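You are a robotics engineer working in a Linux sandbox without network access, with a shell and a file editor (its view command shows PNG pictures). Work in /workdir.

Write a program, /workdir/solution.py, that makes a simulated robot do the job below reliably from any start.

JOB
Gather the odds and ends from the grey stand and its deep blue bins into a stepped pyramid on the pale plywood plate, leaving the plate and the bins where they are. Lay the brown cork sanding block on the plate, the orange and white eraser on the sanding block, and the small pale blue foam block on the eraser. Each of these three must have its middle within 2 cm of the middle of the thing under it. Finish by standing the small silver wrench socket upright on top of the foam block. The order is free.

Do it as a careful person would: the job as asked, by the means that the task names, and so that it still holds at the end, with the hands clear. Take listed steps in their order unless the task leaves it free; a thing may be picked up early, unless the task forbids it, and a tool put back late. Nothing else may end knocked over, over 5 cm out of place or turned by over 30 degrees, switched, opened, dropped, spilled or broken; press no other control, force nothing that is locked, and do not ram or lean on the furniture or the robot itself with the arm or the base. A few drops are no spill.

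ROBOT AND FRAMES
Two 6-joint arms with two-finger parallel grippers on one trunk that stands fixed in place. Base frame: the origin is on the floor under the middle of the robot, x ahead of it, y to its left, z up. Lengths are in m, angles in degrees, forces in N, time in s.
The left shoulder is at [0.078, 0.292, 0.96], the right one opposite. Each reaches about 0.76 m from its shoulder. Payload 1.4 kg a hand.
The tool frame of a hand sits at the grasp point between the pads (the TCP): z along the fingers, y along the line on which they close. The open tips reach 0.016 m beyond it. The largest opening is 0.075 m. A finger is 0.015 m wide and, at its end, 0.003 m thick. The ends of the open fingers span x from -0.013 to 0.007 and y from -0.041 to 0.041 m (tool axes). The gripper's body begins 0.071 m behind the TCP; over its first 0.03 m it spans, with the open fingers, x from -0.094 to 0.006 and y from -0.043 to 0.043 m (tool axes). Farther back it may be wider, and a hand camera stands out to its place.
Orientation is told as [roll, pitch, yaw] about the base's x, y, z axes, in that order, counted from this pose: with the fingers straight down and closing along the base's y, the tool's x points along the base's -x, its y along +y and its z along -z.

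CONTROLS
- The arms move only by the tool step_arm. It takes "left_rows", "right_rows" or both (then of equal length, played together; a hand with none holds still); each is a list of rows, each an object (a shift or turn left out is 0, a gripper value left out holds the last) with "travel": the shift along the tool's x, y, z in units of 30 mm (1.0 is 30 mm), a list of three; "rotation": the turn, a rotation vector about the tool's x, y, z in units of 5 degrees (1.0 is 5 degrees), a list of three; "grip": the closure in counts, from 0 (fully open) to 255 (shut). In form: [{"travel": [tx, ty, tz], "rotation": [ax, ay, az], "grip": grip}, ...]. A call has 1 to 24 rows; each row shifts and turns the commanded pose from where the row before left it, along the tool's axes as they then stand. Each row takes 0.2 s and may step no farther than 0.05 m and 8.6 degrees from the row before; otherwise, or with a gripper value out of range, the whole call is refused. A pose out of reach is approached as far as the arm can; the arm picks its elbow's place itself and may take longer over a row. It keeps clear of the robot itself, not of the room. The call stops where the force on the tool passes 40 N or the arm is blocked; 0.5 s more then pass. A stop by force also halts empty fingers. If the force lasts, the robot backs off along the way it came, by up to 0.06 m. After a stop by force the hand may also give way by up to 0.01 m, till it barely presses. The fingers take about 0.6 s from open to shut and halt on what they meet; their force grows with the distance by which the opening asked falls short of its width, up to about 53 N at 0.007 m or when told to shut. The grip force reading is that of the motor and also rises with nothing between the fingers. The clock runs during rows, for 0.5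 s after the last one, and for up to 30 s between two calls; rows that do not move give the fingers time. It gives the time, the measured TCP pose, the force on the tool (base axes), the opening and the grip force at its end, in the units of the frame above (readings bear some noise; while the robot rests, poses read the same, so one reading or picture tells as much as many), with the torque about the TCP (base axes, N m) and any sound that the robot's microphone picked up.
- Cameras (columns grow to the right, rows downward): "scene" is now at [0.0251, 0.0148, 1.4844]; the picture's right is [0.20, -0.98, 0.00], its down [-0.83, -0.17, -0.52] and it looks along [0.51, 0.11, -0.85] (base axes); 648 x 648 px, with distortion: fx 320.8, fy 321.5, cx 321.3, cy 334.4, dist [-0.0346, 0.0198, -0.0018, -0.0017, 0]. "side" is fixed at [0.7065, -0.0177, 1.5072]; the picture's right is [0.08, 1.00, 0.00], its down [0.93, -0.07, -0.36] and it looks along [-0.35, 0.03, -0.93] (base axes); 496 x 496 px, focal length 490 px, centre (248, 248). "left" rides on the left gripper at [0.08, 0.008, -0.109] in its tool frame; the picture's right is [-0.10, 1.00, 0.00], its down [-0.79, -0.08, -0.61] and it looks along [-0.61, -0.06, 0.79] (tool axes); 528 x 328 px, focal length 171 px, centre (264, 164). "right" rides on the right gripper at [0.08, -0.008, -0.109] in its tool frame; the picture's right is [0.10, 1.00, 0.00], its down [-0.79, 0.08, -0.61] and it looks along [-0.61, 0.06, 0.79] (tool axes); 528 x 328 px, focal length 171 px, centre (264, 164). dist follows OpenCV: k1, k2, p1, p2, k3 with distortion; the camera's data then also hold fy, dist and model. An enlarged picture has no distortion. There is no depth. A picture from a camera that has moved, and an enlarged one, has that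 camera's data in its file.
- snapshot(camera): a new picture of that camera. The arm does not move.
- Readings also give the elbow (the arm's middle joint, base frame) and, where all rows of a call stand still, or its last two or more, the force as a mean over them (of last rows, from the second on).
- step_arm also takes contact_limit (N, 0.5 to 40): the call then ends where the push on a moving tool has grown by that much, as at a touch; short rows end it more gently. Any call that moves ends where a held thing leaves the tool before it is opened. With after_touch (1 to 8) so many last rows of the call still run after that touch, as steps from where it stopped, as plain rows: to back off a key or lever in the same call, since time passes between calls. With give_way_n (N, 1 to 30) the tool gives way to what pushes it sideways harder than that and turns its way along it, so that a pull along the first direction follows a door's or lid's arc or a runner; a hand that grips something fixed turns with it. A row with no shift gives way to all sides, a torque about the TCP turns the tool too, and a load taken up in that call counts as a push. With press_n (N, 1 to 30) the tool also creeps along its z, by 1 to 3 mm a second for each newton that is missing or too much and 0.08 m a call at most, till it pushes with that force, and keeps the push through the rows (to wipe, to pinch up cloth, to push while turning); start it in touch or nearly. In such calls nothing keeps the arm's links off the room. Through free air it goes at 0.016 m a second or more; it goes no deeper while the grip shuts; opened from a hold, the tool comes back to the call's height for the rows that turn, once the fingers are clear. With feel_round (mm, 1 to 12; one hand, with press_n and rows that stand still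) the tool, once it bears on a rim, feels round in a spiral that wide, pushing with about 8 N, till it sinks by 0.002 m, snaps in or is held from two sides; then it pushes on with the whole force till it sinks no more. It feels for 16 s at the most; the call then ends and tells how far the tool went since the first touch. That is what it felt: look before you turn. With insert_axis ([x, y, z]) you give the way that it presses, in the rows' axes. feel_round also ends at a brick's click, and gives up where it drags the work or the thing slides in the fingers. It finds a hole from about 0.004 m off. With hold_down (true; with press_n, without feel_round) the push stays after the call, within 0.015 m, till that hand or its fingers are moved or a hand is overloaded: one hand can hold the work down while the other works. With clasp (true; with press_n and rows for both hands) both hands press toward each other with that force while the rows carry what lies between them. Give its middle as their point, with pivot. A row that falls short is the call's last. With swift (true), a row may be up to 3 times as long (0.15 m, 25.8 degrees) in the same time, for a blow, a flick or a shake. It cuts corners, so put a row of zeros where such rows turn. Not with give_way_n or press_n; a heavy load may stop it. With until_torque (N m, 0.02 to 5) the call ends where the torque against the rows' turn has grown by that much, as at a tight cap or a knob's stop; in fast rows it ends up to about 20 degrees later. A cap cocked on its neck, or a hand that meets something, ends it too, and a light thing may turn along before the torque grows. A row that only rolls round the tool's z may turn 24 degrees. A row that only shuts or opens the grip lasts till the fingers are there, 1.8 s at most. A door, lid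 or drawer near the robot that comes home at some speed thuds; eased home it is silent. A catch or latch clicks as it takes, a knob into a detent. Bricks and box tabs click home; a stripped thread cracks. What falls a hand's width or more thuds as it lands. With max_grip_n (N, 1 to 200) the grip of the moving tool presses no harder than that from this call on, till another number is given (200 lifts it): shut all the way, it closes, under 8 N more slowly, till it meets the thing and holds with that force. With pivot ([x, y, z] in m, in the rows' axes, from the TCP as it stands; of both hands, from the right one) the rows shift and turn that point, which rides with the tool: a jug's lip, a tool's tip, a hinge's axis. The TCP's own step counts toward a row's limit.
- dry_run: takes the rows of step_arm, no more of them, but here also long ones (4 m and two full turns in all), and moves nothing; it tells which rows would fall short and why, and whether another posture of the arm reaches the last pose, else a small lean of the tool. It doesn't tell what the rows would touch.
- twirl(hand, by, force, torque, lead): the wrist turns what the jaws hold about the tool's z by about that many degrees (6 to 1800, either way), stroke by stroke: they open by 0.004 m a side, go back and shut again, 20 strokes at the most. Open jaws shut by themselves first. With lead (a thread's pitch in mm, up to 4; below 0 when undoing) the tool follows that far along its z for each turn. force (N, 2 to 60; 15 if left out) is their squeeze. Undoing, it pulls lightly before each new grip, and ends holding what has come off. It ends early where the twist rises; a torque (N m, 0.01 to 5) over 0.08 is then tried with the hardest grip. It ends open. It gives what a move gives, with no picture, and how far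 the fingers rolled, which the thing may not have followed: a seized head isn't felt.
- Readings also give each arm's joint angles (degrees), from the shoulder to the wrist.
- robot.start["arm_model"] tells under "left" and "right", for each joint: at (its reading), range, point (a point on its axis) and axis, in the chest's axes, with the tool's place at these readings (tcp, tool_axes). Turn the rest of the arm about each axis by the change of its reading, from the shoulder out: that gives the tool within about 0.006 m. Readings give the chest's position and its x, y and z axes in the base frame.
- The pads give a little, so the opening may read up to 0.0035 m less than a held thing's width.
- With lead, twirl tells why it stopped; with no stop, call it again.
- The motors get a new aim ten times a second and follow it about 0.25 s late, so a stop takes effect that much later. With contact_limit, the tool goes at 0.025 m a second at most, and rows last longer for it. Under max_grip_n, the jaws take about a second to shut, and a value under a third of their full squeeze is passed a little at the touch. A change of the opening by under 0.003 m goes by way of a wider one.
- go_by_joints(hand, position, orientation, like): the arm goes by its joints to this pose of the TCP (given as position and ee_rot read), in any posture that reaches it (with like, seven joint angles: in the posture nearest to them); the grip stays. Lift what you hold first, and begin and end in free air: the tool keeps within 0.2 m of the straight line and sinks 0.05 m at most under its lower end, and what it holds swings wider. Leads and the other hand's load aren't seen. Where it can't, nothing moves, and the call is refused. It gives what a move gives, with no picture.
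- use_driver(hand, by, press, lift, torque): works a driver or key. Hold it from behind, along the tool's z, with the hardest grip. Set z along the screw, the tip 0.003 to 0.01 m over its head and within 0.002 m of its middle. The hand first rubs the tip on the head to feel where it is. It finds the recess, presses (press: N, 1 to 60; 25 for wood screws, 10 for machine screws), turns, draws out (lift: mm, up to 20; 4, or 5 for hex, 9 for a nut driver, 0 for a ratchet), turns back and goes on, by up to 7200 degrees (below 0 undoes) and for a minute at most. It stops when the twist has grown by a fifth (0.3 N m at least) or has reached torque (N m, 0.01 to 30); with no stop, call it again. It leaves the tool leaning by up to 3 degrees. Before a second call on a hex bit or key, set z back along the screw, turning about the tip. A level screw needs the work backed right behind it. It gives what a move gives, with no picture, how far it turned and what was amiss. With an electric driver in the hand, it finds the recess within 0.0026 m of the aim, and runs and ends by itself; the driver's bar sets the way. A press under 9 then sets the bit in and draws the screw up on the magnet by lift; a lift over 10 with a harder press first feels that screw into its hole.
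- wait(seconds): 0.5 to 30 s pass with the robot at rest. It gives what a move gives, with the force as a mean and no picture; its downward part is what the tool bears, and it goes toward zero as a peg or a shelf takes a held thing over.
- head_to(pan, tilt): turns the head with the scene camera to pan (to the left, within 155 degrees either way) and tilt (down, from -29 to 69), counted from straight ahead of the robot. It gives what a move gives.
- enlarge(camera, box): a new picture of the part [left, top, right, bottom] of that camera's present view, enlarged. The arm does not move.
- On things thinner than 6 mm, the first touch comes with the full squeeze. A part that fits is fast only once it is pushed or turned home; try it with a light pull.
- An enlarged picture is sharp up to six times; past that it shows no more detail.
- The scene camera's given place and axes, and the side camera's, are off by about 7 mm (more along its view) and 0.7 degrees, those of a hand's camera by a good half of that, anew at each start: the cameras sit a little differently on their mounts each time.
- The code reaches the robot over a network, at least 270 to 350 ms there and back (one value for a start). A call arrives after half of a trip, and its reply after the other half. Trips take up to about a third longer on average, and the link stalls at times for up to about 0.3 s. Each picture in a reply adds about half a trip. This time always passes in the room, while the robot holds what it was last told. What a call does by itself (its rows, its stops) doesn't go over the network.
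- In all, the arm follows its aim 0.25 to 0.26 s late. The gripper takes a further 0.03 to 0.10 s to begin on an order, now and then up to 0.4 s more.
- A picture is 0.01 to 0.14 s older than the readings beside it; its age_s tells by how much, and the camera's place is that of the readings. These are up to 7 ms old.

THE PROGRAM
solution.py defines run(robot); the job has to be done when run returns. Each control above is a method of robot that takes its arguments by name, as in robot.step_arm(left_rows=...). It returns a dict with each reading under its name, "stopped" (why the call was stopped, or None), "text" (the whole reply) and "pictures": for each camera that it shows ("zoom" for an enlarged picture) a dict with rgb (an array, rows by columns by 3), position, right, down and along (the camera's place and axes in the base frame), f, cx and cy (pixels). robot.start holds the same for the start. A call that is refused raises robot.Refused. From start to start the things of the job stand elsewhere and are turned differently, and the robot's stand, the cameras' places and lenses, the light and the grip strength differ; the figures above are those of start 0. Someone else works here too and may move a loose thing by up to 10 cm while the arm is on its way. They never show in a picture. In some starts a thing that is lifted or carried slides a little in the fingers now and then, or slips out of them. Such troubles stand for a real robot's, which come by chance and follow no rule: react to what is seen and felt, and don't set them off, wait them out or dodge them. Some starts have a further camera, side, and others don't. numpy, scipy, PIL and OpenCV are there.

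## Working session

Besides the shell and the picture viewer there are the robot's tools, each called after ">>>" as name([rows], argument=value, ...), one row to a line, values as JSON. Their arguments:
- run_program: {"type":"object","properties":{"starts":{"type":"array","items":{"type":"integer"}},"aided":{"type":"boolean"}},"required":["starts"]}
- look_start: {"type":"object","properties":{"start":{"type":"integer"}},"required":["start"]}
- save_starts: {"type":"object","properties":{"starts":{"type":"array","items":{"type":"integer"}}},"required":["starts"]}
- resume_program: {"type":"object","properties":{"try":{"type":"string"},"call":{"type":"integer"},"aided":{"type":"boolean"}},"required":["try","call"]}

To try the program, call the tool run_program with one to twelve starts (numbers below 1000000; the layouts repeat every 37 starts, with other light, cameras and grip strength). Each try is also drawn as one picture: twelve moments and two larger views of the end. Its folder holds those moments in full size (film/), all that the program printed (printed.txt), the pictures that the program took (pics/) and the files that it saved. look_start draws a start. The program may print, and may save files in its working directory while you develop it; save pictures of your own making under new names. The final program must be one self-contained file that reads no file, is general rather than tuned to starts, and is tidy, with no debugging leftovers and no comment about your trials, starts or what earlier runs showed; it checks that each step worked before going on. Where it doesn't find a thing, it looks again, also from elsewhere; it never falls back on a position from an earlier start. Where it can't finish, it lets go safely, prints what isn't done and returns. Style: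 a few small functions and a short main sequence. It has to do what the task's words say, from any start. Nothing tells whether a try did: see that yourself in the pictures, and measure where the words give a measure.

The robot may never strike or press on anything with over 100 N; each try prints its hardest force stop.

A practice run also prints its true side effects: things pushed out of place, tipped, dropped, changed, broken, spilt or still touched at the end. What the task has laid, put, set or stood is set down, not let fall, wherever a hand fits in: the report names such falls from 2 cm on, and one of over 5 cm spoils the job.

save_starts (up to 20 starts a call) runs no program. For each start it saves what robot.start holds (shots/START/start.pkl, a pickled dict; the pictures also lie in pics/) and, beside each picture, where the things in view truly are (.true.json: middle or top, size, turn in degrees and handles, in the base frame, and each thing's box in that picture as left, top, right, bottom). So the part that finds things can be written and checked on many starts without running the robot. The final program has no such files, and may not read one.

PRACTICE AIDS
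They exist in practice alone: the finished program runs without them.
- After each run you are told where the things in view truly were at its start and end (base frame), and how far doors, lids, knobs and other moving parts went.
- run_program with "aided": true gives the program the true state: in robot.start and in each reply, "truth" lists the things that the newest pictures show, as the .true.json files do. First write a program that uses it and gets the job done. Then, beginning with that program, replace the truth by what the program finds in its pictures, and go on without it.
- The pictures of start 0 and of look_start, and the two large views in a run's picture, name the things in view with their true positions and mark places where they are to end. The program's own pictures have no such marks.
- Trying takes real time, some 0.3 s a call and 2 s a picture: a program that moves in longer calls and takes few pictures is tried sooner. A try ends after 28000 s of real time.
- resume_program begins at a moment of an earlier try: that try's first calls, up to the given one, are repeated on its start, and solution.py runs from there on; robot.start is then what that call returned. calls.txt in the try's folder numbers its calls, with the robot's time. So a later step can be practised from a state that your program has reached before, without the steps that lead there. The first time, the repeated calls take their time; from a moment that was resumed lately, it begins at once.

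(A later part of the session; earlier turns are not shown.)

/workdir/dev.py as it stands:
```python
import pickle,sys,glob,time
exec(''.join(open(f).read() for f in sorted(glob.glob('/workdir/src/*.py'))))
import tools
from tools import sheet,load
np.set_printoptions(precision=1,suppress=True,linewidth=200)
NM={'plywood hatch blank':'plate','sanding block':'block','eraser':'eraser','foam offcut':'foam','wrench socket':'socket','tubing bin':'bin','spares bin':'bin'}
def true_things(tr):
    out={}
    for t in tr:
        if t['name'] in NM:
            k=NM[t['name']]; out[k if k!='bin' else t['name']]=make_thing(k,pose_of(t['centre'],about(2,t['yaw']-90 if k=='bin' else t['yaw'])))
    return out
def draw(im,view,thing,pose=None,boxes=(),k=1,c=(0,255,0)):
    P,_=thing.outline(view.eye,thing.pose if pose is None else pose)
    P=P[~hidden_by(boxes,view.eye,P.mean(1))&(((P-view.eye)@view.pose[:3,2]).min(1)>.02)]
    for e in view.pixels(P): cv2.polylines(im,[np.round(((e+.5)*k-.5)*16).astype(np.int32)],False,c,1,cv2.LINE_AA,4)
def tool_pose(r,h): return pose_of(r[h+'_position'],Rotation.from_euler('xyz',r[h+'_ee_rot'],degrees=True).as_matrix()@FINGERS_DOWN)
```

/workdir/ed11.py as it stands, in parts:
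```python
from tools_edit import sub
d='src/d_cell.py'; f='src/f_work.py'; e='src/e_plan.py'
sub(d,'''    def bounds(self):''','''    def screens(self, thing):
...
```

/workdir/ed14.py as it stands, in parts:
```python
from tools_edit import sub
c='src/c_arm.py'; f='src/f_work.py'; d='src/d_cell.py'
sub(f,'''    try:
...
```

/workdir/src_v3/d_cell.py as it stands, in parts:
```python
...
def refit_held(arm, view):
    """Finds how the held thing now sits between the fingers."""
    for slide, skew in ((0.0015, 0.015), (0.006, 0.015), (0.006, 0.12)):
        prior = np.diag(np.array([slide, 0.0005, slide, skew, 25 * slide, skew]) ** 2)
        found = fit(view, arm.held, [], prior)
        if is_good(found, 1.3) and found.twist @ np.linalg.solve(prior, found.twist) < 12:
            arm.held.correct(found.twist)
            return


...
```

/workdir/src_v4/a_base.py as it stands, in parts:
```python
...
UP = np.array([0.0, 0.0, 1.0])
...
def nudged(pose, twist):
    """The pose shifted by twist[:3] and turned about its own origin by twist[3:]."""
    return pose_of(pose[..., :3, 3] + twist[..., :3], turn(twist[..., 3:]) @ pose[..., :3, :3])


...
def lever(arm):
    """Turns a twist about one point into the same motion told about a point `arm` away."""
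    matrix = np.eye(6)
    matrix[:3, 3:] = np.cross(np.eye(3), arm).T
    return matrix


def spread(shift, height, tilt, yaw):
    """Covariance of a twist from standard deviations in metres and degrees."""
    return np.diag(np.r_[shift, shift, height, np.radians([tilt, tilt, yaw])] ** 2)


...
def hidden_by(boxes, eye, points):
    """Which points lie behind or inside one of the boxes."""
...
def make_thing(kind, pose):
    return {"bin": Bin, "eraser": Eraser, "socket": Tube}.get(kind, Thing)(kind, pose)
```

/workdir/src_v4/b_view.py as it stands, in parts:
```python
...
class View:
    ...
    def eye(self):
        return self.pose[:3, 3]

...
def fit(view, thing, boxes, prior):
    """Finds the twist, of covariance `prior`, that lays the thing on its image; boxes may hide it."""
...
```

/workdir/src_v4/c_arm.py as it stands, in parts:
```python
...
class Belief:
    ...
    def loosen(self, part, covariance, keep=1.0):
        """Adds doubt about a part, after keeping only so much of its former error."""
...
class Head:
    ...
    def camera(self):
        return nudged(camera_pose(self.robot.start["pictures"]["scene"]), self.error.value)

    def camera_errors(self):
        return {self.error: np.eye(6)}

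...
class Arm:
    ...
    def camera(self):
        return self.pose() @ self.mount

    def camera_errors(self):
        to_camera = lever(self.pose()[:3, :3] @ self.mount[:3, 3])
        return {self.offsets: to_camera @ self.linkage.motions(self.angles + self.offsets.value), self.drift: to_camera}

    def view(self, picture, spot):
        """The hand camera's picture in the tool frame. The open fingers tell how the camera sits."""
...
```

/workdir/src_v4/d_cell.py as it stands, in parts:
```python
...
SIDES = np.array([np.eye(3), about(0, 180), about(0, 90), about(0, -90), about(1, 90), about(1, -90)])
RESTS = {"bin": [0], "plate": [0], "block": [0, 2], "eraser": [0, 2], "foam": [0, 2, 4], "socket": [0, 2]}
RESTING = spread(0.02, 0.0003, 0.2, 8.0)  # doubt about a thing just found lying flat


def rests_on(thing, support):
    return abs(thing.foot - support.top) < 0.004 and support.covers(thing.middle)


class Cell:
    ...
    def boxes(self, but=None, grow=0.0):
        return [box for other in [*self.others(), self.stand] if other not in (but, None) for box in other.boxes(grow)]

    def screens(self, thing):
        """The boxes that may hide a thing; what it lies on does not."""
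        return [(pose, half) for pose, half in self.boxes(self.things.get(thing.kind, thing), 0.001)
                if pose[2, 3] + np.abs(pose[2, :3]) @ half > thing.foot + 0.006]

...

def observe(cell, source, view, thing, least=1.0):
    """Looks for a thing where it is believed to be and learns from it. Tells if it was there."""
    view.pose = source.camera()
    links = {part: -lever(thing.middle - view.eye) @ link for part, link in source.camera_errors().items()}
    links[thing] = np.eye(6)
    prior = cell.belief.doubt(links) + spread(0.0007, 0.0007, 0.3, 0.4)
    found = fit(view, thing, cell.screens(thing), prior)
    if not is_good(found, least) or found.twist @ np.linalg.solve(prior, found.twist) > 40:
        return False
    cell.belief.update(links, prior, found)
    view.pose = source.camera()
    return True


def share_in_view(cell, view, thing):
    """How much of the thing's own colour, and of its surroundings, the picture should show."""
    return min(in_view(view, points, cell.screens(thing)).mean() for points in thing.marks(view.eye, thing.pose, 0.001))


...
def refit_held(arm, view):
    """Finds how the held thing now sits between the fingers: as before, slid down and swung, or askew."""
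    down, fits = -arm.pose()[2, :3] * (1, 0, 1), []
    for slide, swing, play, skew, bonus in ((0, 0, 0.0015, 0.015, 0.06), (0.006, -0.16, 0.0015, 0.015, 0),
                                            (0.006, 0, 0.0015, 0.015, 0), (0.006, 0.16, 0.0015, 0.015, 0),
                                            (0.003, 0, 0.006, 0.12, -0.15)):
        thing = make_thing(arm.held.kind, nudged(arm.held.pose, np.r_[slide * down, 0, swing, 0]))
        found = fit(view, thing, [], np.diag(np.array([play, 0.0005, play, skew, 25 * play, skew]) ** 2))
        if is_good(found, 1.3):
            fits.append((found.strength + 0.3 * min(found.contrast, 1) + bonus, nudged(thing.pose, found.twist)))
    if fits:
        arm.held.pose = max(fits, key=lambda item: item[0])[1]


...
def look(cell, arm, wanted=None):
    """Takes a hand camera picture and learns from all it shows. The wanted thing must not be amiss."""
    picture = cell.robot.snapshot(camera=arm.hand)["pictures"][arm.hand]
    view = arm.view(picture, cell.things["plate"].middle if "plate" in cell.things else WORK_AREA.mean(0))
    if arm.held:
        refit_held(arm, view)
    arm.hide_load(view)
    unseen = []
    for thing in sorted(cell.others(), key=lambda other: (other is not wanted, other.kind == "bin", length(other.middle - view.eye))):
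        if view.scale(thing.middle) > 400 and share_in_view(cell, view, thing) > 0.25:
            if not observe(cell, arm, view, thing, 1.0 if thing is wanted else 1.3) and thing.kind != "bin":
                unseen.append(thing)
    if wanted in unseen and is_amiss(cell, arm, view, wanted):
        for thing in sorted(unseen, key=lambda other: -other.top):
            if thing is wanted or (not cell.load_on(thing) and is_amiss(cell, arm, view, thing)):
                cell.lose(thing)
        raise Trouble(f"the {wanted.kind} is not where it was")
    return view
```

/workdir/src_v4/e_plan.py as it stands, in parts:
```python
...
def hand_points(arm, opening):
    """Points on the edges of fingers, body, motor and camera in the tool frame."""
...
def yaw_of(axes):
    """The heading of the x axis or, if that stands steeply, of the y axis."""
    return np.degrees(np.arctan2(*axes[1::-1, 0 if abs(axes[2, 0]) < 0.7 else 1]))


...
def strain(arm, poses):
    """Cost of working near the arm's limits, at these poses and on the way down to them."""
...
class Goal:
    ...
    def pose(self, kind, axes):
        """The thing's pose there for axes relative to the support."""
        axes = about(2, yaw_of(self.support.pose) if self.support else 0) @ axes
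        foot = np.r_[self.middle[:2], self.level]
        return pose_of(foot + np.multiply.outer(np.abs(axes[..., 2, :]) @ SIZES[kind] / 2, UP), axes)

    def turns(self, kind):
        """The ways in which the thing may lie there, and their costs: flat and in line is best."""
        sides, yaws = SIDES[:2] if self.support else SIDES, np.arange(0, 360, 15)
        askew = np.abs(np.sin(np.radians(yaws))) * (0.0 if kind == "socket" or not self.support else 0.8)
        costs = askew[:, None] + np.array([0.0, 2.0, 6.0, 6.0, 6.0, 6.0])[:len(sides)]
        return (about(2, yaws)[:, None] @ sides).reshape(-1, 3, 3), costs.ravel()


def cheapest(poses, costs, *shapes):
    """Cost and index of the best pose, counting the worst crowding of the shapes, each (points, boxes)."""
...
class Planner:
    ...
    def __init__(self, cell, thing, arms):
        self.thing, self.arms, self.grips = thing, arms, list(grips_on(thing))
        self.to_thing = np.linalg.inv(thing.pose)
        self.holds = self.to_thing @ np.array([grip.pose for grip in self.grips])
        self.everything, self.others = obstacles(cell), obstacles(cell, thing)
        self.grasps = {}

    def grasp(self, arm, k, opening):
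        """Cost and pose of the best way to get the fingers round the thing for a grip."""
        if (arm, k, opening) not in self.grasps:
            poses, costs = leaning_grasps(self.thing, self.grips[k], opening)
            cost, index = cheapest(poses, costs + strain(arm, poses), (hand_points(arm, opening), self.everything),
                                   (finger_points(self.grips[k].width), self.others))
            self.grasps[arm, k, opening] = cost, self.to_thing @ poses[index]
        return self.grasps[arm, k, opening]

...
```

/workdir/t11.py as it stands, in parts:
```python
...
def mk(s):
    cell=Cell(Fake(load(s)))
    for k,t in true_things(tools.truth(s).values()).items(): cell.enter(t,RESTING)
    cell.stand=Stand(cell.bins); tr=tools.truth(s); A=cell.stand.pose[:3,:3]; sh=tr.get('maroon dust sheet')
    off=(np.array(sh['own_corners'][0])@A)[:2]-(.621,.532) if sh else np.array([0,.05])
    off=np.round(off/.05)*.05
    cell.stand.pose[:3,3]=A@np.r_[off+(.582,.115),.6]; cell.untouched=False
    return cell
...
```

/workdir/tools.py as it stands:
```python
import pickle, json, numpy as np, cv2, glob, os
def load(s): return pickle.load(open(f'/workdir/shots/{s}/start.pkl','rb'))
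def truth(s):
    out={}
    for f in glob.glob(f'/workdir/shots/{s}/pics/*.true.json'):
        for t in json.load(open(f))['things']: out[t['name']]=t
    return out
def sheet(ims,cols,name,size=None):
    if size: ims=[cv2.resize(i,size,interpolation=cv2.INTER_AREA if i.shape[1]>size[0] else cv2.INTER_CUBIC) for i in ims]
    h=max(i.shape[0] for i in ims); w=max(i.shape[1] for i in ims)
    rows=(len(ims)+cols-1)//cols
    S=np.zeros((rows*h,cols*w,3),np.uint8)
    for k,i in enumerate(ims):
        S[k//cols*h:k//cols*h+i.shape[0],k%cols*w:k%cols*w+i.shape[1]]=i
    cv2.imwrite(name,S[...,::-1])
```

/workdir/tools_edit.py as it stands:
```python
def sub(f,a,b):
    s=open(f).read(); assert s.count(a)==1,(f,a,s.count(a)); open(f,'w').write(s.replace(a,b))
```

```bash
cd /workdir && cat > /tmp/e.py <<'EOF'
from tools_edit import sub
sub('src/d_cell.py', '''def observe(cell, source, view, thing, least=1.0):
    """Looks for a thing where it is believed to be and learns from it. Tells if it was there."""
    view.pose = source.camera()
    links = {part: -lever(thing.middle - view.eye) @ link for part, link in source.camera_errors().items()}
    links[thing] = np.eye(6)
    prior = cell.belief.doubt(links) + spread(0.0007, 0.0007, 0.3, 0.4)
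    found''', '''def expectation(cell, source, thing):
    """How the thing's place in a camera's view depends on what is unknown, and the doubt about it."""
    offset = thing.middle - source.camera()[:3, 3]
    links = {part: -lever(offset) @ link for part, link in source.camera_errors().items()}
    links[thing] = np.eye(6)
    return links, cell.belief.doubt(links) + spread(0.0007, 0.0007, 0.3, 0.4)


def observe(cell, source, view, thing, least=1.0):
    """Looks for a thing where it is believed to be and learns from it. Tells if it was there."""
    view.pose = source.camera()
    links, prior = expectation(cell, source, thing)
    found''')
sub('src/d_cell.py', '''def share_in_view(cell''', '''def doubt_posture(cell, arm, view, thing):
    """Allows for a larger error of the arm where that fits the thing's edges clearly better."""
    links, prior = expectation(cell, arm, thing)
    extra = spread(0.005, 0.005, 2.0, 1.0)
    tight, loose = (fit(view, thing, cell.screens(thing), doubt).strength
                    for doubt in (prior, prior + links[arm.drift] @ extra @ links[arm.drift].T))
    if loose > max(0.55, tight + (0.035 if thing.kind == "block" else 0.06)):
        cell.belief.loosen(arm.drift, extra)


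def share_in_view(cell''')
sub('src/d_cell.py', '''    unseen = []
    for thing in sorted(''', '''    if wanted and wanted.kind in ("block", "eraser", "foam") and share_in_view(cell, view, wanted) > 0.4:
        doubt_posture(cell, arm, view, wanted)
    unseen = []
    for thing in sorted(''')
sub('src/d_cell.py', '''    """Finds how the held thing now sits between the fingers: as before, slid down and swung, or askew."""
    down, fits = -arm.pose()[2, :3] * (1, 0, 1), []
    for slide, swing, play, skew, bonus in ((0, 0, 0.0015, 0.015, 0.06), (0.006, -0.16, 0.0015, 0.015, 0),
                                            (0.006, 0, 0.0015, 0.015, 0), (0.006, 0.16, 0.0015, 0.015, 0),
                                            (0.003, 0, 0.006, 0.12, -0.15)):
        thing = make_thing(arm.held.kind, nudged(arm.held.pose, np.r_[slide * down, 0, swing, 0]))
        found = fit(view, thing, [], np.diag(np.array([play, 0.0005, play, skew, 25 * play, skew]) ** 2))
''', '''    """Finds how the held thing now sits between the fingers."""
    down, fits = -arm.pose()[2, :3] * (1, 0, 1), []
    for slide, swing, play, sway, skew, bonus in SEATS:
        thing = make_thing(arm.held.kind, nudged(arm.held.pose, np.r_[slide * down, 0, swing, 0]))
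        found = fit(view, thing, [], np.diag(np.array([play, 0.0005, play, skew, sway, skew]) ** 2))
''')
sub('src/d_cell.py', '''# doubt about a thing just found lying flat
''', '''# doubt about a thing just found lying flat
# How a held thing may have moved: slide, swing, doubts about shift, swing and skew, and how readily that is believed.
SEATS = [(0.0, 0.0, 0.0015, 0.04, 0.015, 0.13),  # not at all
         (0.0, 0.0, 0.0035, 0.03, 0.015, 0.03),  # shifted
         *[(0.006, swing, 0.0015, 0.04, 0.015, 0.0) for swing in (-0.16, 0.0, 0.16)],  # slid down and swung
         (0.003, 0.0, 0.006, 0.15, 0.12, -0.1)]  # askew
''')
sub('src/e_plan.py', '''sides, yaws = SIDES[:2] if self.support else SIDES, np.arange(0, 360, 15)''',
 '''sides, yaws = SIDES[:2 if self.support else RESTS[kind][-1] + 2], np.arange(0, 360, 15)''')
sub('src/e_plan.py', '''        self.grasps = {}

''', '''        self.walls, self.grasps = [box for other in cell.bins for box in other.boxes()], {}

    def blindness(self, arm, poses):
        """Cost of a bin's wall hiding the thing from the hand's camera on the way down to these poses."""
        eyes = (poses @ arm.mount)[:, None, :3, 3] + np.outer((0.0, 0.03, 0.06), UP)
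        return 0.8 * hidden_by(self.walls, self.thing.middle, eyes.reshape(-1, 3)).reshape(-1, 3).sum(1)

''')
sub('src/e_plan.py', '''            cost, index = cheapest(poses, costs + strain(arm, poses), (hand_points(arm, opening), self.everything),
''', '''            costs += strain(arm, poses) + self.blindness(arm, poses)
            cost, index = cheapest(poses, costs, (hand_points(arm, opening), self.everything),
''')
EOF
python t14.py 0 1 2 3 4 5 6 7 8 9 10 11 12 13 14 15 16 17 18 > /tmp/p0a.txt 2>&1 &
python t14.py 19 20 21 22 23 24 25 26 27 28 29 30 31 32 33 34 35 36 44 > /tmp/p0b.txt 2>&1; wait
python /tmp/e.py
python t14.py 0 1 2 3 4 5 6 7 8 9 10 11 12 13 14 15 16 17 18 > /tmp/p1a.txt 2>&1 &
python t14.py 19 20 21 22 23 24 25 26 27 28 29 30 31 32 33 34 35 36 44 > /tmp/p1b.txt 2>&1; wait
diff <(cat /tmp/p0a.txt /tmp/p0b.txt | sed 's/ [0-9]*$//') <(cat /tmp/p1a.txt /tmp/p1b.txt| sed 's/ [0-9]*$//')
```

```text
1,4c1,4
< 0 b:r 1.2 w75 y-0 p44 r3 s11 | e:r 1.0 w52 y-0 p12 r6 s24 | f:l 2.0 w65 y-90 p32 r0 s3 | s:r 0.0 w48 y-0 p4 r0 s4
< 1 b:r 1.2 w75 y-0 p40 r3 s11 | e:l 0.7 w52 y-0 p8 r0 s24 | f:l 1.6 w49 y-86 p20 r6 s3 | s:r 0.4 w48 y-0 p16 r0 s3
< 2 b:r 0.9 w75 y-0 p40 r0 s11 | e:l 1.1 w52 y-0 p16 r0 s24 | f:l 1.5 w49 y-86 p24 r3 s3 | s:r 0.2 w48 y-60 p4 r0 s4
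< 3 b:l 0.9 w75 y-0 p40 r0 s0 | e:l 0.6 w52 y-0 p8 r0 s24 | f:l 0.4 w65 y90 p-8 r0 s4 | s:r 0.0 w48 y0 p0 r0 s4
---
> 0 b:r 1.2 w75 y-0 p44 r3 s11 | e:l 3.0 w75 y-90 p32 r0 s5 | f:l 2.0 w65 y-90 p32 r0 s3 | s:r 0.0 w48 y-0 p4 r0 s4
> 1 b:r 1.2 w75 y-0 p40 r3 s11 | e:l 1.8 w75 y-90 p12 r0 s4 | f:l 1.6 w49 y-86 p20 r6 s3 | s:r 0.4 w48 y-0 p16 r0 s3
> 2 b:r 0.9 w75 y-0 p40 r0 s11 | e:l 2.6 w75 y-90 p24 r0 s4 | f:l 1.5 w49 y-86 p24 r3 s3 | s:r 0.2 w48 y-60 p4 r0 s4
> 3 b:l 0.9 w75 y-0 p40 r0 s0 | e:l 1.9 w75 y-90 p0 r0 s3 | f:l 0.4 w65 y90 p-8 r0 s4 | s:r 0.0 w48 y0 p0 r0 s4
6,11c6,11
< 5 b:l 1.3 w75 y-0 p36 r-3 s1 | e:l 0.7 w52 y-0 p8 r0 s24 | f:l 0.3 w65 y90 p-4 r0 s4 | s:r 0.0 w48 y0 p4 r0 s4
< 6 b:r 0.2 w75 y-0 p12 r0 s3 | e:l 0.5 w52 y-0 p8 r0 s24 | f:l 0.5 w65 y90 p0 r0 s4 | s:r 0.0 w48 y0 p0 r0 s4
< 7 b:r 0.3 w75 y-45 p0 r0 s4 | e:r 0.8 w52 y-45 p8 r0 s24 | f:r 2.7 w49 y45 p12 r-3 s10 | s:r 0.1 w48 y-45 p0 r0 s4
< 8 b:r 1.2 w75 y-0 p44 r3 s11 | e:l 0.5 w52 y-0 p8 r0 s24 | f:l 0.4 w65 y90 p-4 r0 s4 | s:r 0.6 w48 y0 p20 r0 s3
< 9 b:l 1.6 w75 y-0 p48 r0 s10 | e:l 0.7 w52 y-0 p8 r0 s24 | f:l 1.5 w49 y-86 p12 r6 s3 | s:l 0.6 w48 y75 p-4 r-6 s4
< 10 b:l 1.0 w75 y-0 p36 r0 s1 | e:l 0.7 w52 y-0 p8 r0 s24 | f:l 1.5 w49 y90 p8 r-6 s4 | s:r 0.9 w48 y0 p20 r0 s3
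---
> 5 b:l 1.3 w75 y-0 p36 r-3 s1 | e:l 1.8 w75 y-90 p0 r0 s3 | f:l 0.3 w65 y90 p-4 r0 s4 | s:r 0.0 w48 y0 p4 r0 s4
> 6 b:r 0.2 w75 y-0 p12 r0 s3 | e:l 2.0 w75 y-90 p0 r0 s3 | f:l 0.5 w65 y90 p0 r0 s4 | s:r 0.0 w48 y0 p0 r0 s4
> 7 b:r 0.3 w75 y-45 p0 r0 s4 | e:r 1.7 w75 y45 p4 r0 s4 | f:r 3.5 w49 y45 p12 r-6 s3 | s:r 0.1 w48 y-45 p0 r0 s4
> 8 b:r 1.2 w75 y-0 p44 r3 s11 | e:l 2.0 w75 y-90 p0 r0 s3 | f:l 0.4 w65 y90 p-4 r0 s4 | s:r 0.6 w48 y0 p20 r0 s3
> 9 b:l 1.6 w75 y-0 p48 r0 s10 | e:l 1.8 w75 y-90 p0 r0 s3 | f:l 1.5 w49 y-86 p12 r6 s3 | s:l 0.6 w48 y75 p-4 r-6 s4
> 10 b:l 1.0 w75 y-0 p36 r0 s1 | e:l 1.8 w75 y-90 p0 r0 s3 | f:l 1.6 w49 y90 p-0 r-6 s4 | s:r 0.9 w48 y0 p20 r0 s3
14,38c14,38
< 13 b:r 1.3 w75 y-0 p20 r0 s14 | e:l 0.5 w52 y-0 p8 r0 s24 | f:l 0.4 w65 y90 p0 r0 s4 | s:l 0.1 w48 y-0 p4 r0 s4
< 14 b:r 1.3 w75 y-0 p40 r0 s22 | e:l 0.5 w52 y-0 p8 r0 s24 | f:l 0.5 w65 y-90 p12 r0 s3 | s:r 0.1 w48 y-15 p4 r0 s4
< 15 b:r 1.1 w75 y-0 p16 r3 s19 | e:l 0.5 w52 y-0 p8 r0 s24 | f:l 0.5 w65 y90 p-4 r0 s4 | s:r 0.0 w48 y0 p0 r0 s4
< 16 b:l 0.7 w75 y-0 p20 r0 s14 | e:l 0.8 w52 y-0 p8 r0 s24 | f:l 0.4 w65 y90 p-4 r0 s4 | s:r 0.0 w48 y0 p0 r0 s4
< 17 b:r 4.2 w75 y4 p52 r3 s42 | e:l 0.9 w52 y-0 p12 r0 s24 | f:l 0.4 w65 y-90 p20 r0 s3 | s:r 1.0 w48 y15 p24 r0 s2
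< 18 b:r 1.5 w75 y-0 p44 r0 s11 | e:l 0.6 w52 y-0 p8 r0 s24 | f:l 0.4 w65 y90 p0 r0 s4 | s:r 0.0 w48 y-0 p0 r0 s4
< 19 b:r 1.8 w75 y-0 p48 r3 s21 | e:l 1.0 w52 y-0 p12 r0 s24 | f:l 0.5 w65 y-90 p16 r0 s3 | s:r 0.3 w48 y-0 p-4 r0 s4
< 20 b:l 1.9 w75 y-0 p48 r-3 s21 | e:l 0.7 w52 y-0 p8 r0 s24 | f:l 0.5 w65 y-90 p20 r0 s3 | s:r 0.0 w48 y0 p4 r0 s4
< 21 b:r 0.3 w75 y-0 p24 r0 s2 | e:l 0.5 w52 y-0 p8 r0 s24 | f:l 0.5 w65 y90 p0 r0 s4 | s:r 0.0 w48 y0 p0 r0 s4
< 22 b:r 1.3 w75 y-0 p40 r3 s11 | e:l 0.6 w52 y-0 p8 r0 s24 | f:l 0.3 w65 y90 p-4 r0 s4 | s:r 0.0 w48 y0 p0 r0 s4
< 23 b:r 1.0 w75 y-0 p40 r3 s11 | e:l 0.5 w52 y-0 p8 r0 s24 | f:l 0.5 w65 y-90 p12 r0 s3 | s:r 0.1 w48 y-0 p8 r0 s3
< 24 b:l 3.6 w75 y-4 p52 r6 s46 | e:l 0.6 w52 y-0 p8 r0 s24 | f:l 0.5 w65 y90 p-4 r0 s4 | s:r 0.4 w48 y0 p16 r0 s3
< 25 b:r 1.2 w75 y-45 p36 r0 s12 | e:r 0.8 w52 y-45 p8 r0 s24 | f:r 3.2 w55 y-41 p16 r3 s15 | s:r 0.0 w48 y-0 p0 r0 s4
< 26 b:r 1.1 w75 y-0 p40 r0 s11 | e:l 1.2 w52 y-0 p16 r0 s24 | f:l 0.5 w65 y-90 p24 r0 s3 | s:r 0.1 w48 y0 p4 r0 s4
< 27 b:r 1.7 w75 y-0 p48 r3 s21 | e:l 3.0 w75 y-90 p32 r0 s5 | f:l 1.4 w65 y-90 p32 r0 s3 | s:r 0.0 w48 y-0 p4 r0 s4
< 28 b:r 2.1 w75 y-0 p48 r3 s21 | e:l 0.6 w52 y-0 p8 r0 s24 | f:l 0.4 w65 y-90 p12 r0 s3 | s:r 0.7 w48 y-0 p20 r0 s3
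< 29 b:r 0.4 w75 y-0 p12 r0 s14 | e:l 0.6 w52 y-0 p8 r0 s24 | f:l 0.5 w65 y-90 p12 r0 s3 | s:r 0.0 w48 y0 p0 r0 s4
< 30 b:l 2.2 w75 y-0 p48 r0 s21 | e:l 0.7 w52 y-0 p8 r0 s24 | f:l 0.3 w65 y90 p0 r0 s4 | s:r 0.7 w48 y-0 p20 r0 s3
< 31 b:l 1.1 w75 y-0 p40 r-3 s11 | e:l 0.6 w52 y-0 p8 r0 s24 | f:l 0.4 w65 y90 p-4 r0 s4 | s:r 0.9 w48 y-0 p24 r0 s2
< 32 b:r 0.5 w75 y-0 p24 r3 s2 | e:r 0.6 w52 y-0 p8 r0 s24 | f:l 0.7 w65 y-90 p24 r0 s3 | s:r 0.2 w48 y0 p12 r0 s3
< 33 b:r 0.2 w75 y-0 p16 r0 s3 | e:l 0.6 w52 y-0 p8 r0 s24 | f:l 0.5 w65 y90 p-8 r0 s4 | s:r 0.0 w48 y0 p0 r0 s4
< 34 b:l 1.4 w75 y-0 p44 r-3 s11 | e:l 0.6 w52 y-0 p8 r0 s24 | f:l 0.5 w65 y90 p0 r0 s4 | s:l 0.0 w48 y-0 p4 r0 s4
< 35 b:r 3.3 w75 y4 p56 r6 s14 | e:l 0.5 w52 y-0 p8 r0 s24 | f:l 0.5 w65 y-90 p12 r0 s3 | s:r 0.0 w48 y-0 p0 r0 s4
< 36 b:r 3.2 w75 y4 p48 r6 s43 | e:l 0.5 w52 y-0 p8 r0 s24 | f:l 1.0 w49 y90 p-4 r-3 s4 | s:r 0.4 w48 y-90 p0 r3 s4
< 44 b:r 0.3 w75 y-45 p0 r0 s4 | e:r 0.8 w52 y-45 p8 r0 s24 | f:r 2.2 w49 y45 p12 r-6 s3 | s:r 0.1 w48 y-45 p0 r0 s4
---
> 13 b:r 1.3 w75 y-0 p20 r0 s14 | e:l 2.0 w75 y90 p0 r0 s3 | f:l 0.4 w65 y90 p0 r0 s4 | s:l 0.1 w48 y-0 p4 r0 s4
> 14 b:r 1.3 w75 y-0 p40 r0 s22 | e:l 2.0 w75 y-90 p0 r0 s3 | f:l 0.5 w65 y-90 p12 r0 s3 | s:r 0.1 w48 y-15 p4 r0 s4
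> 15 b:r 1.1 w75 y-0 p16 r3 s19 | e:l 2.0 w75 y-90 p0 r0 s3 | f:l 0.5 w65 y90 p-4 r0 s4 | s:r 0.0 w48 y0 p0 r0 s4
> 16 b:l 0.7 w75 y-0 p20 r0 s14 | e:l 1.9 w75 y-90 p0 r0 s3 | f:l 0.4 w65 y90 p-4 r0 s4 | s:r 0.0 w48 y0 p0 r0 s4
> 17 b:r 4.2 w75 y4 p52 r3 s42 | e:l 2.0 w75 y-90 p20 r0 s4 | f:l 0.4 w65 y-90 p20 r0 s3 | s:r 1.0 w48 y15 p24 r0 s2
> 18 b:r 1.5 w75 y-0 p44 r0 s11 | e:l 1.9 w75 y-90 p8 r0 s4 | f:l 0.4 w65 y90 p0 r0 s4 | s:r 0.0 w48 y-0 p0 r0 s4
> 19 b:r 1.8 w75 y-0 p48 r3 s21 | e:l 2.0 w75 y-90 p16 r0 s4 | f:l 0.5 w65 y-90 p16 r0 s3 | s:r 0.3 w48 y-0 p-4 r0 s4
> 20 b:l 1.9 w75 y-0 p48 r-3 s21 | e:l 1.9 w75 y-90 p16 r0 s4 | f:l 0.5 w65 y-90 p20 r0 s3 | s:r 0.0 w48 y0 p4 r0 s4
> 21 b:r 0.3 w75 y-0 p24 r0 s2 | e:l 2.0 w75 y-90 p0 r0 s3 | f:l 0.5 w65 y90 p0 r0 s4 | s:r 0.0 w48 y0 p0 r0 s4
> 22 b:r 1.3 w75 y-0 p40 r3 s11 | e:l 1.8 w75 y-90 p0 r0 s3 | f:l 0.3 w65 y90 p-4 r0 s4 | s:r 0.0 w48 y0 p0 r0 s4
> 23 b:r 1.0 w75 y-0 p40 r3 s11 | e:l 2.0 w75 y-90 p4 r0 s4 | f:l 0.5 w65 y-90 p12 r0 s3 | s:r 0.1 w48 y-0 p8 r0 s3
> 24 b:l 3.6 w75 y-4 p52 r6 s46 | e:l 2.0 w75 y-90 p0 r0 s3 | f:l 0.5 w65 y90 p-4 r0 s4 | s:r 0.4 w48 y0 p16 r0 s3
> 25 b:r 1.2 w75 y-45 p36 r0 s12 | e:r 3.2 w52 y-45 p8 r0 s24 | f:r 5.3 w65 y45 p16 r-3 s3 | s:r 0.0 w48 y-0 p0 r0 s4
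> 26 b:r 1.1 w75 y-0 p40 r0 s11 | e:l 2.1 w75 y-90 p24 r0 s4 | f:l 0.5 w65 y-90 p24 r0 s3 | s:r 0.1 w48 y0 p4 r0 s4
> 27 b:r 1.7 w75 y-0 p48 r3 s21 | e:l 3.4 w75 y-90 p28 r0 s4 | f:l 1.4 w65 y-90 p32 r0 s3 | s:r 0.0 w48 y-0 p4 r0 s4
> 28 b:r 2.1 w75 y-0 p48 r3 s21 | e:l 2.0 w75 y-90 p0 r0 s3 | f:l 0.4 w65 y-90 p12 r0 s3 | s:r 0.7 w48 y-0 p20 r0 s3
> 29 b:r 0.4 w75 y-0 p12 r0 s14 | e:l 1.9 w75 y-90 p0 r0 s3 | f:l 0.5 w65 y-90 p12 r0 s3 | s:r 0.0 w48 y0 p0 r0 s4
> 30 b:l 2.2 w75 y-0 p48 r0 s21 | e:l 1.8 w75 y-90 p0 r0 s3 | f:l 0.3 w65 y90 p0 r0 s4 | s:r 0.7 w48 y-0 p20 r0 s3
> 31 b:l 1.1 w75 y-0 p40 r-3 s11 | e:l 1.9 w75 y-90 p0 r0 s3 | f:l 0.4 w65 y90 p-4 r0 s4 | s:r 0.9 w48 y-0 p24 r0 s2
> 32 b:r 0.5 w75 y-0 p24 r3 s2 | e:l 2.3 w75 y-90 p20 r0 s4 | f:l 0.7 w65 y-90 p24 r0 s3 | s:r 0.2 w48 y0 p12 r0 s3
> 33 b:r 0.2 w75 y-0 p16 r0 s3 | e:l 2.0 w75 y-90 p0 r0 s3 | f:l 0.5 w65 y90 p-8 r0 s4 | s:r 0.0 w48 y0 p0 r0 s4
> 34 b:l 1.4 w75 y-0 p44 r-3 s11 | e:l 2.0 w75 y-90 p0 r0 s3 | f:l 0.5 w65 y90 p0 r0 s4 | s:l 0.0 w48 y-0 p4 r0 s4
> 35 b:r 3.3 w75 y4 p56 r6 s14 | e:l 2.0 w75 y-90 p8 r0 s4 | f:l 0.5 w65 y-90 p12 r0 s3 | s:r 0.0 w48 y-0 p0 r0 s4
> 36 b:r 3.2 w75 y4 p48 r6 s43 | e:l 2.0 w75 y-90 p0 r0 s3 | f:l 1.0 w49 y90 p-4 r-3 s4 | s:r 0.4 w48 y-90 p0 r3 s4
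> 44 b:r 0.3 w75 y-45 p0 r0 s4 | e:r 3.2 w52 y-45 p8 r0 s24 | f:r 3.8 w49 y45 p12 r-6 s3 | s:r 0.1 w48 y-45 p0 r0 s4
```

```bash
cd /workdir && cat t11.py | head -30; cat > /tmp/d.py <<'EOF'
import sys; sys.path.insert(0,'/workdir')
from dev import *
from t11 import mk,desc
cell=mk(3); t=cell.things['eraser']
print(t.middle*1000,yaw_of(t.pose),[(b.middle*1000,yaw_of(b.pose)) for b in cell.bins])
for b in cell.bins: print((t.middle-b.middle)@b.pose[:3,:3]*1000)
print(cell.arms[0].mount[:3,3])
EOF
python /tmp/d.py; grep -h -A8 "PICK eraser" runs/021_start34/trace.txt | cut -c1-220
```

```text
from dev import *
class Fake:
    def __init__(s,st): s.start=st
def desc(P):
    f=-P[:3,0]; yaw=np.degrees(np.arctan2(-P[0,1],P[1,1])); R=about(2,-yaw)@P[:3,:3]
    return f'y{yaw:.0f} p{np.degrees(np.arctan2(R[0,2],-R[2,2])):.0f} r{np.degrees(np.arcsin(P[2,1])):.0f}'
def mk(s):
    cell=Cell(Fake(load(s)))
    for k,t in true_things(tools.truth(s).values()).items(): cell.enter(t,RESTING)
    cell.stand=Stand(cell.bins); tr=tools.truth(s); A=cell.stand.pose[:3,:3]; sh=tr.get('maroon dust sheet')
    off=(np.array(sh['own_corners'][0])@A)[:2]-(.621,.532) if sh else np.array([0,.05])
    off=np.round(off/.05)*.05
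    cell.stand.pose[:3,3]=A@np.r_[off+(.582,.115),.6]; cell.untouched=False
    return cell
if __name__=='__main__':
  for s in map(int,sys.argv[1:]):
    cell=mk(s); out=[]; t0=time.time()
    for below,k in zip(STACK,STACK[1:]):
        t=cell.things[k]; g=Goal(cell.things[below]); p=plan_transfer(cell,t,g,cell.arms)
        if p is None: out.append(f'{k} NONE'); t.pose=g.pose(k,np.eye(3)); continue
        out.append(f'{k[0]}:{p.arm.hand[0]} {p.cost:.1f} w{p.opening*1000:.0f} {desc(t.pose@p.grasp)} s{length((p.grasp@[0,0,.01,1])[:2])*1000:.0f}')
        t.pose=g.pose(k,np.eye(3))
    print(s,' | '.join(out),round(time.time()-t0),flush=True)
[387. 264. 610.] 180.0 [(array([387., 264., 662.]), np.float64(90.0)), (array([557., 264., 662.]), np.float64(90.0))]
[  0.   0. -52.]
[ -0. 170. -52.]
[ 0.1  0.  -0.1]
[ 31  51.1] PICK eraser left 0.4 y0 p8 r-0 to block
[ 32  55.5]     grip 0.0520 -> 0.0521 
[ 33  59.5]     move l 241 miss [ 0.7 -1.2  0. ]
[ 34  59.5]   look l z0.734 jump [-2.8 -0.4 -3.7]  era:1.00/0.88/3 blo:1.00/0.73/3 soc:0.91/0.57/0 bin:0.87/0.60/3
[ 34  59.5]  plan 0.4 w52 y0 p8 r-0 [25.  -0.  13.7]
[ 35  62.4]     move l 54 miss [1.8 1.3 0.2]
[ 36  62.4]   look l z0.683 jump [0.2 0.2 0.7]  soc:0.99/0.60/0 bin:0.85/0.49/1
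[ 37  64.6]     move l 39 miss [ 0.5 -0.1  0.2]
[ 38  64.6]   look l z0.643 jump [ 0.1 -0.6 -0.3]  bin:0.70/0.49/0
```

```bash
cd /workdir && for d in runs/01[4-9]_* runs/02*; do if grep -q "slipped\|held thing\|left the" $d/trace.txt; then echo "== $d"; grep -B12 -A1 -m1 "slipped\|held thing\|left the" $d/trace.txt | cut -c1-170; fi; done
```

```text
== runs/014_start19
[ 58 119.3]     move l 84 miss [ 2.4 -1.6  0.7]
[ 59 119.3]   look l z0.755 jump [-0.1 -2.1  0.6]  era:0.99/0.79/0 blo:0.99/0.69/0 pla:0.98/0.64/1 soc:0.68/0.63/1 bin:0.80/0.52/3
[ 60 127.3]     move l 52 miss [-0.5  1.5  0. ]
[ 61 127.3]   look l z0.704 jump [0.  1.2 0.6]  era:1.00/0.87/1 blo:0.99/0.71/1 pla:0.99/0.64/0 soc:0.63/0.65/0 bin:0.87/0.49/2
[ 61 127.3]  plan 4.5 w36 y-1 p12 r-6 [30.9 -1.2 13.7]
[ 62 135.7]     move l 20 miss [-0.1  0.3 -0.1]
[ 63 135.7]   look l z0.684 jump [-1.3 -0.8  0.6]  blo:0.99/0.71/3 pla:1.00/0.63/0 soc:0.58/0.65/1 bin:0.92/0.56/1
[ 64 138.0]     move l 40 miss [ 0.6 -0.1  0.3]
[ 65 138.0]   look l z0.644 jump [ 0.1 -0.2 -0.7]  soc:0.50/0.62/0 bin:0.81/0.45/1
[ 66 140.2]     move l 21 miss [ 0.6 -0.4 -0.2]
[ 67 140.2]   look l z0.624 jump [ 0.3 -0.   0.4]  soc:0.50/0.64/0 bin:0.87/0.45/0
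[ 68 142.7]     grip 0.0000 -> 0.0212 [-1.4  1.5  0.1]
[ 69 145.2]    STOPPED stopped in row 7 (left hand): the held thing left the tool; the commanded pose is now the measured one
[ 69 145.2]     move l 80 miss [-2.1 -0.9 -0.6]
== runs/014_start20
[ 77 173.0]     move l 50 miss [-0.2 -0.9  0.2]
[ 78 173.0]   look l z0.684 jump [-0.4 -0.1  1.1]  blo:1.00/0.67/0 soc:0.50/0.59/0 bin:0.93/0.63/2
[ 79 175.3]    TRUTH moved eraser [ 0. -2.  0.] tilt 0
[ 79 175.3]    TRUTH moved bin0 [-1. -3.  0.] tilt 0
[ 79 175.3]     move l 39 miss [-1.6  1.7  0.5]
[ 80 175.3]   look l z0.644 jump [-1.  -0.5  0.1]  pla:1.00/0.54/1 bin:0.86/0.53/1
[ 81 177.2]     move l 2 miss [-0.3  1.4  0.1]
[ 82 178.8]    TRUTH moved eraser [ 0. -2.  0.] tilt 0
[ 82 178.8]    TRUTH moved bin0 [ 0. -2.  0.] tilt 0
[ 82 178.8]     move l 20 miss [ 0.8 -0.4  0.4]
[ 83 178.8]   look l z0.624 jump [-0.2 -0.5  0.2]  pla:0.99/0.57/0 bin:0.95/0.47/0
[ 84 182.7]     grip 0.0000 -> 0.0217 [-3.7 -1.2  0.1]
[ 85 185.4]    STOPPED stopped in row 7 (left hand): the held thing left the tool; the commanded pose is now the measured one
[ 85 185.4]     move l 80 miss [ 1.7 -1.9 -0.4]
== runs/014_start22
[ 50  96.1]     move l 364 miss [-0.7  2.5 -3.2]
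[ 51  96.1]   look l z0.720 jump [2.4 0.5 1.7]  era:0.99/0.85/0 blo:0.99/0.67/1 soc:0.50/0.62/3 bin:0.87/0.44/3
[ 51  96.1]  plan 0.5 w52 y-0 p8 r0 [25.  -0.  13.7]
[ 52  99.0]     move l 35 miss [ 2.5 -2.6  2. ]
[ 53  99.0]   look l z0.686 jump [-0.5  0.6  0.5]  soc:0.50/0.61/1 bin:0.85/0.49/1
[ 54 101.0]     move l 5 miss [-1.6  0.7  0. ]
[ 55 102.8]     move l 40 miss [ 2.9 -1.9 -0.1]
[ 56 102.8]   look l z0.644 jump [0. 0. 0.]  bin:0.66/0.34/1
[ 57 104.7]     move l 3 miss [-0.9  0.4 -1.6]
[ 58 106.5]     move l 18 miss [1.  0.6 0.3]
[ 59 106.5]   look l z0.624 jump [-0.3 -0.5 -1.3]  bin:0.67/0.44/1
[ 60 109.9]     grip 0.0000 -> 0.0212 [-12.1  -2.    0. ]
[ 61 112.3]    STOPPED stopped in row 5 (left hand): the held thing left the tool; the commanded pose is now the measured one
[ 61 112.3]     move l 50 miss [-4.   2.9 -0.8]grep: runs/015_start22/trace.txt: No such file or directory
grep: runs/016_start0/trace.txt: No such file or directory
```

```bash
cd /workdir && grep -A22 -m1 "PICK foam" runs/021_start44/trace.txt | cut -c1-200; grep -h "head True" runs/021_start44/trace.txt | head -8 | cut -c1-150; cat t34.py
```

```text
[ 67 119.2] PICK foam right 3.1 y-44 p12 r6 to eraser
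[ 68 128.1]     grip 0.0550 -> 0.0554 
[ 69 131.6]     move r 226 miss [3.7 0.7 3.6]
[ 70 131.6]   look r z0.709 jump [ 3.5 -0.2  3.2]  bin:0.38/0.74/0 bin:0.86/0.61/5
[ 70 131.6]  plan 2.9 w55 y-44 p12 r6 [17.   0.8 17.2]
[ 71 139.0]     move r 14 miss [-0.3 -0.  -0.2]
[ 72 139.0]   look r z0.692 jump [-0.4  0.   0.2]  bin:0.82/0.68/1
[ 73 141.2]     move r 33 miss [-1.4  0.2 -1.6]
[ 74 141.2]   look r z0.657 jump [0. 0. 0.]  
[ 75 143.5]     move r 25 miss [-1.  -0.1  1.1]
[ 76 143.5]   look r z0.633 jump [0. 0. 0.]  
[ 77 147.7]    TRUTH moved foam [ -3. -11.   2.] tilt 1
[ 77 147.7]     grip 0.0000 -> 0.0257 
[ 78 150.2]     move r 50 miss [-1.9  0.   0.3]
[ 78 150.2] PLACE foam
[ 79 154.2]     move r 230 miss [-0.1  0.3 -0.4]
[ 80 154.2]   look r z0.723 jump [ 2.2 -5.9 -3.8] held [-1.6 -4.8] 2.4 foa:0.00/0.00/0 foa:0.82/0.14/0 foa:0.93/0.34/2 foa:0.93/0.25/2 foa:1.00/0.64/2 era:0.82/0.69/1 blo:1.00/0.64/2 pla:1.00/0.65/0 s
[ 81 156.4]     move r 8 miss [-0.7  1.1 -0.7]
[ 82 158.1]     move r 34 miss [ 1.8 -0.1  0.4]
[ 83 158.1]   look r z0.685 jump [0.5 0.6 0.3] held [0. 0.] 0.0 foa:0.00/0.00/0 foa:0.00/0.00/0 foa:0.00/0.00/0 foa:0.00/0.00/0 foa:0.00/0.00/0 blo:0.99/0.64/0 pla:1.00/0.65/0 soc:0.75/0.54/0 bin:0.27
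[ 84 160.1]     move r 2 miss [-0.7 -1.1 -1. ]
[ 85 162.3]     move r 2 miss [0.7 1.5 1.9]
[ 86 163.6]     move r 3 miss [-0.6 -0.2 -0.2]
[  3   6.6]   head True bin:0.60/0.62/1 [487.8 -47.3 662.5] 
[  3   6.6]   head True bin:0.81/0.66/4 [ 598.9 -172.4  662.5] 
[  3   6.6]   head True pla:0.98/0.64/1 [ 358.9 -259.4  606. ] [-16.1   8.6   0. ]
[  3   6.6]   head True blo:0.98/0.73/1 [ 489.8 -467.4  615. ] [-16.2   4.6  -0. ]
[  4   6.6]   head True era:0.92/0.75/0 [476.  -50.3 610. ] [-13.    7.7  -0. ]
[  5   6.6]   head True foa:0.78/0.69/0 [ 581.8 -186.6  615. ] [-13.2   5.4  -0. ]
[  7   6.6]   head True soc:1.11/0.52/0 [ 292.7 -317.3  614. ] [-16.3   4.7  -0. ]
[  7   6.6]   head True sta:0.83/0.71/3 [ 513.1 -289.6  600. ] 
"""python t34.py RUN kind calls : true TCP (from a wide fit of the thing at its true pose) minus read and believed TCP"""
import sys
from rep import *
np.set_printoptions(precision=1,suppress=True,linewidth=220)
NM={'block':'sanding block','eraser':'eraser','foam':'foam offcut','socket':'wrench socket','plate':'plywood hatch blank'}
calls,_=load(sys.argv[1]); kind=sys.argv[2]; ims=[]
for n in map(int,sys.argv[3:]):
    cell,arm=cell_at(calls,n); t=[t for c in calls[:n+1] for t in c[2].get('truth') or [] if t['name']==NM[kind]][-1]
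    T=m.pose_of(t['centre'],m.about(2,t['yaw']+180*(np.cos(np.radians(t['yaw']-m.yaw_of(cell.things[kind].pose)))<0))); v=arm.view(pic(calls[n]),T[:3,3]); arm.hide_load(v); best=None
    for dz in (-.03,-.015,0,.015):
      for dx in (-.015,0,.015):
        th=m.make_thing(kind,m.nudged(cell.things[kind].pose,np.r_[dx,0,dz,0,0,0]))
        for sd in (.01,.006,.004):
            f=m.fit(v,th,[],m.spread(sd,sd,2,3)); th.correct(f.twist)
        if best is None or f.strength+.3*f.contrast>best[0]: best=(f.strength+.3*f.contrast,th,f)
    th=best[1]; cam=T@np.linalg.inv(th.pose)@v.pose; tcp=cam@np.linalg.inv(arm.mount); rd=arm.linkage.pose(arm.angles)
    e=m.twist_between(rd,tcp); b=m.twist_between(rd,arm.pose()); 
    print(n,f'{best[2].strength:.2f}','q',arm.angles[1:4],'true-read',e[:3]*1000,np.degrees(e[3:]),'belief-read',b[:3]*1000,np.degrees(b[3:]),'thing belief err',(cell.things[kind].middle-T[:3,3])*1000,'offs',arm.offsets.value)
    im=cv2.resize(v.rgb[...,::-1].astype(np.uint8),None,fx=1.5,fy=1.5); draw(im,v,th,th.pose,[],1.5,(0,255,0)); ims.append(im)
cv2.imwrite('/tmp/lv.png',sheet(ims,2))
```

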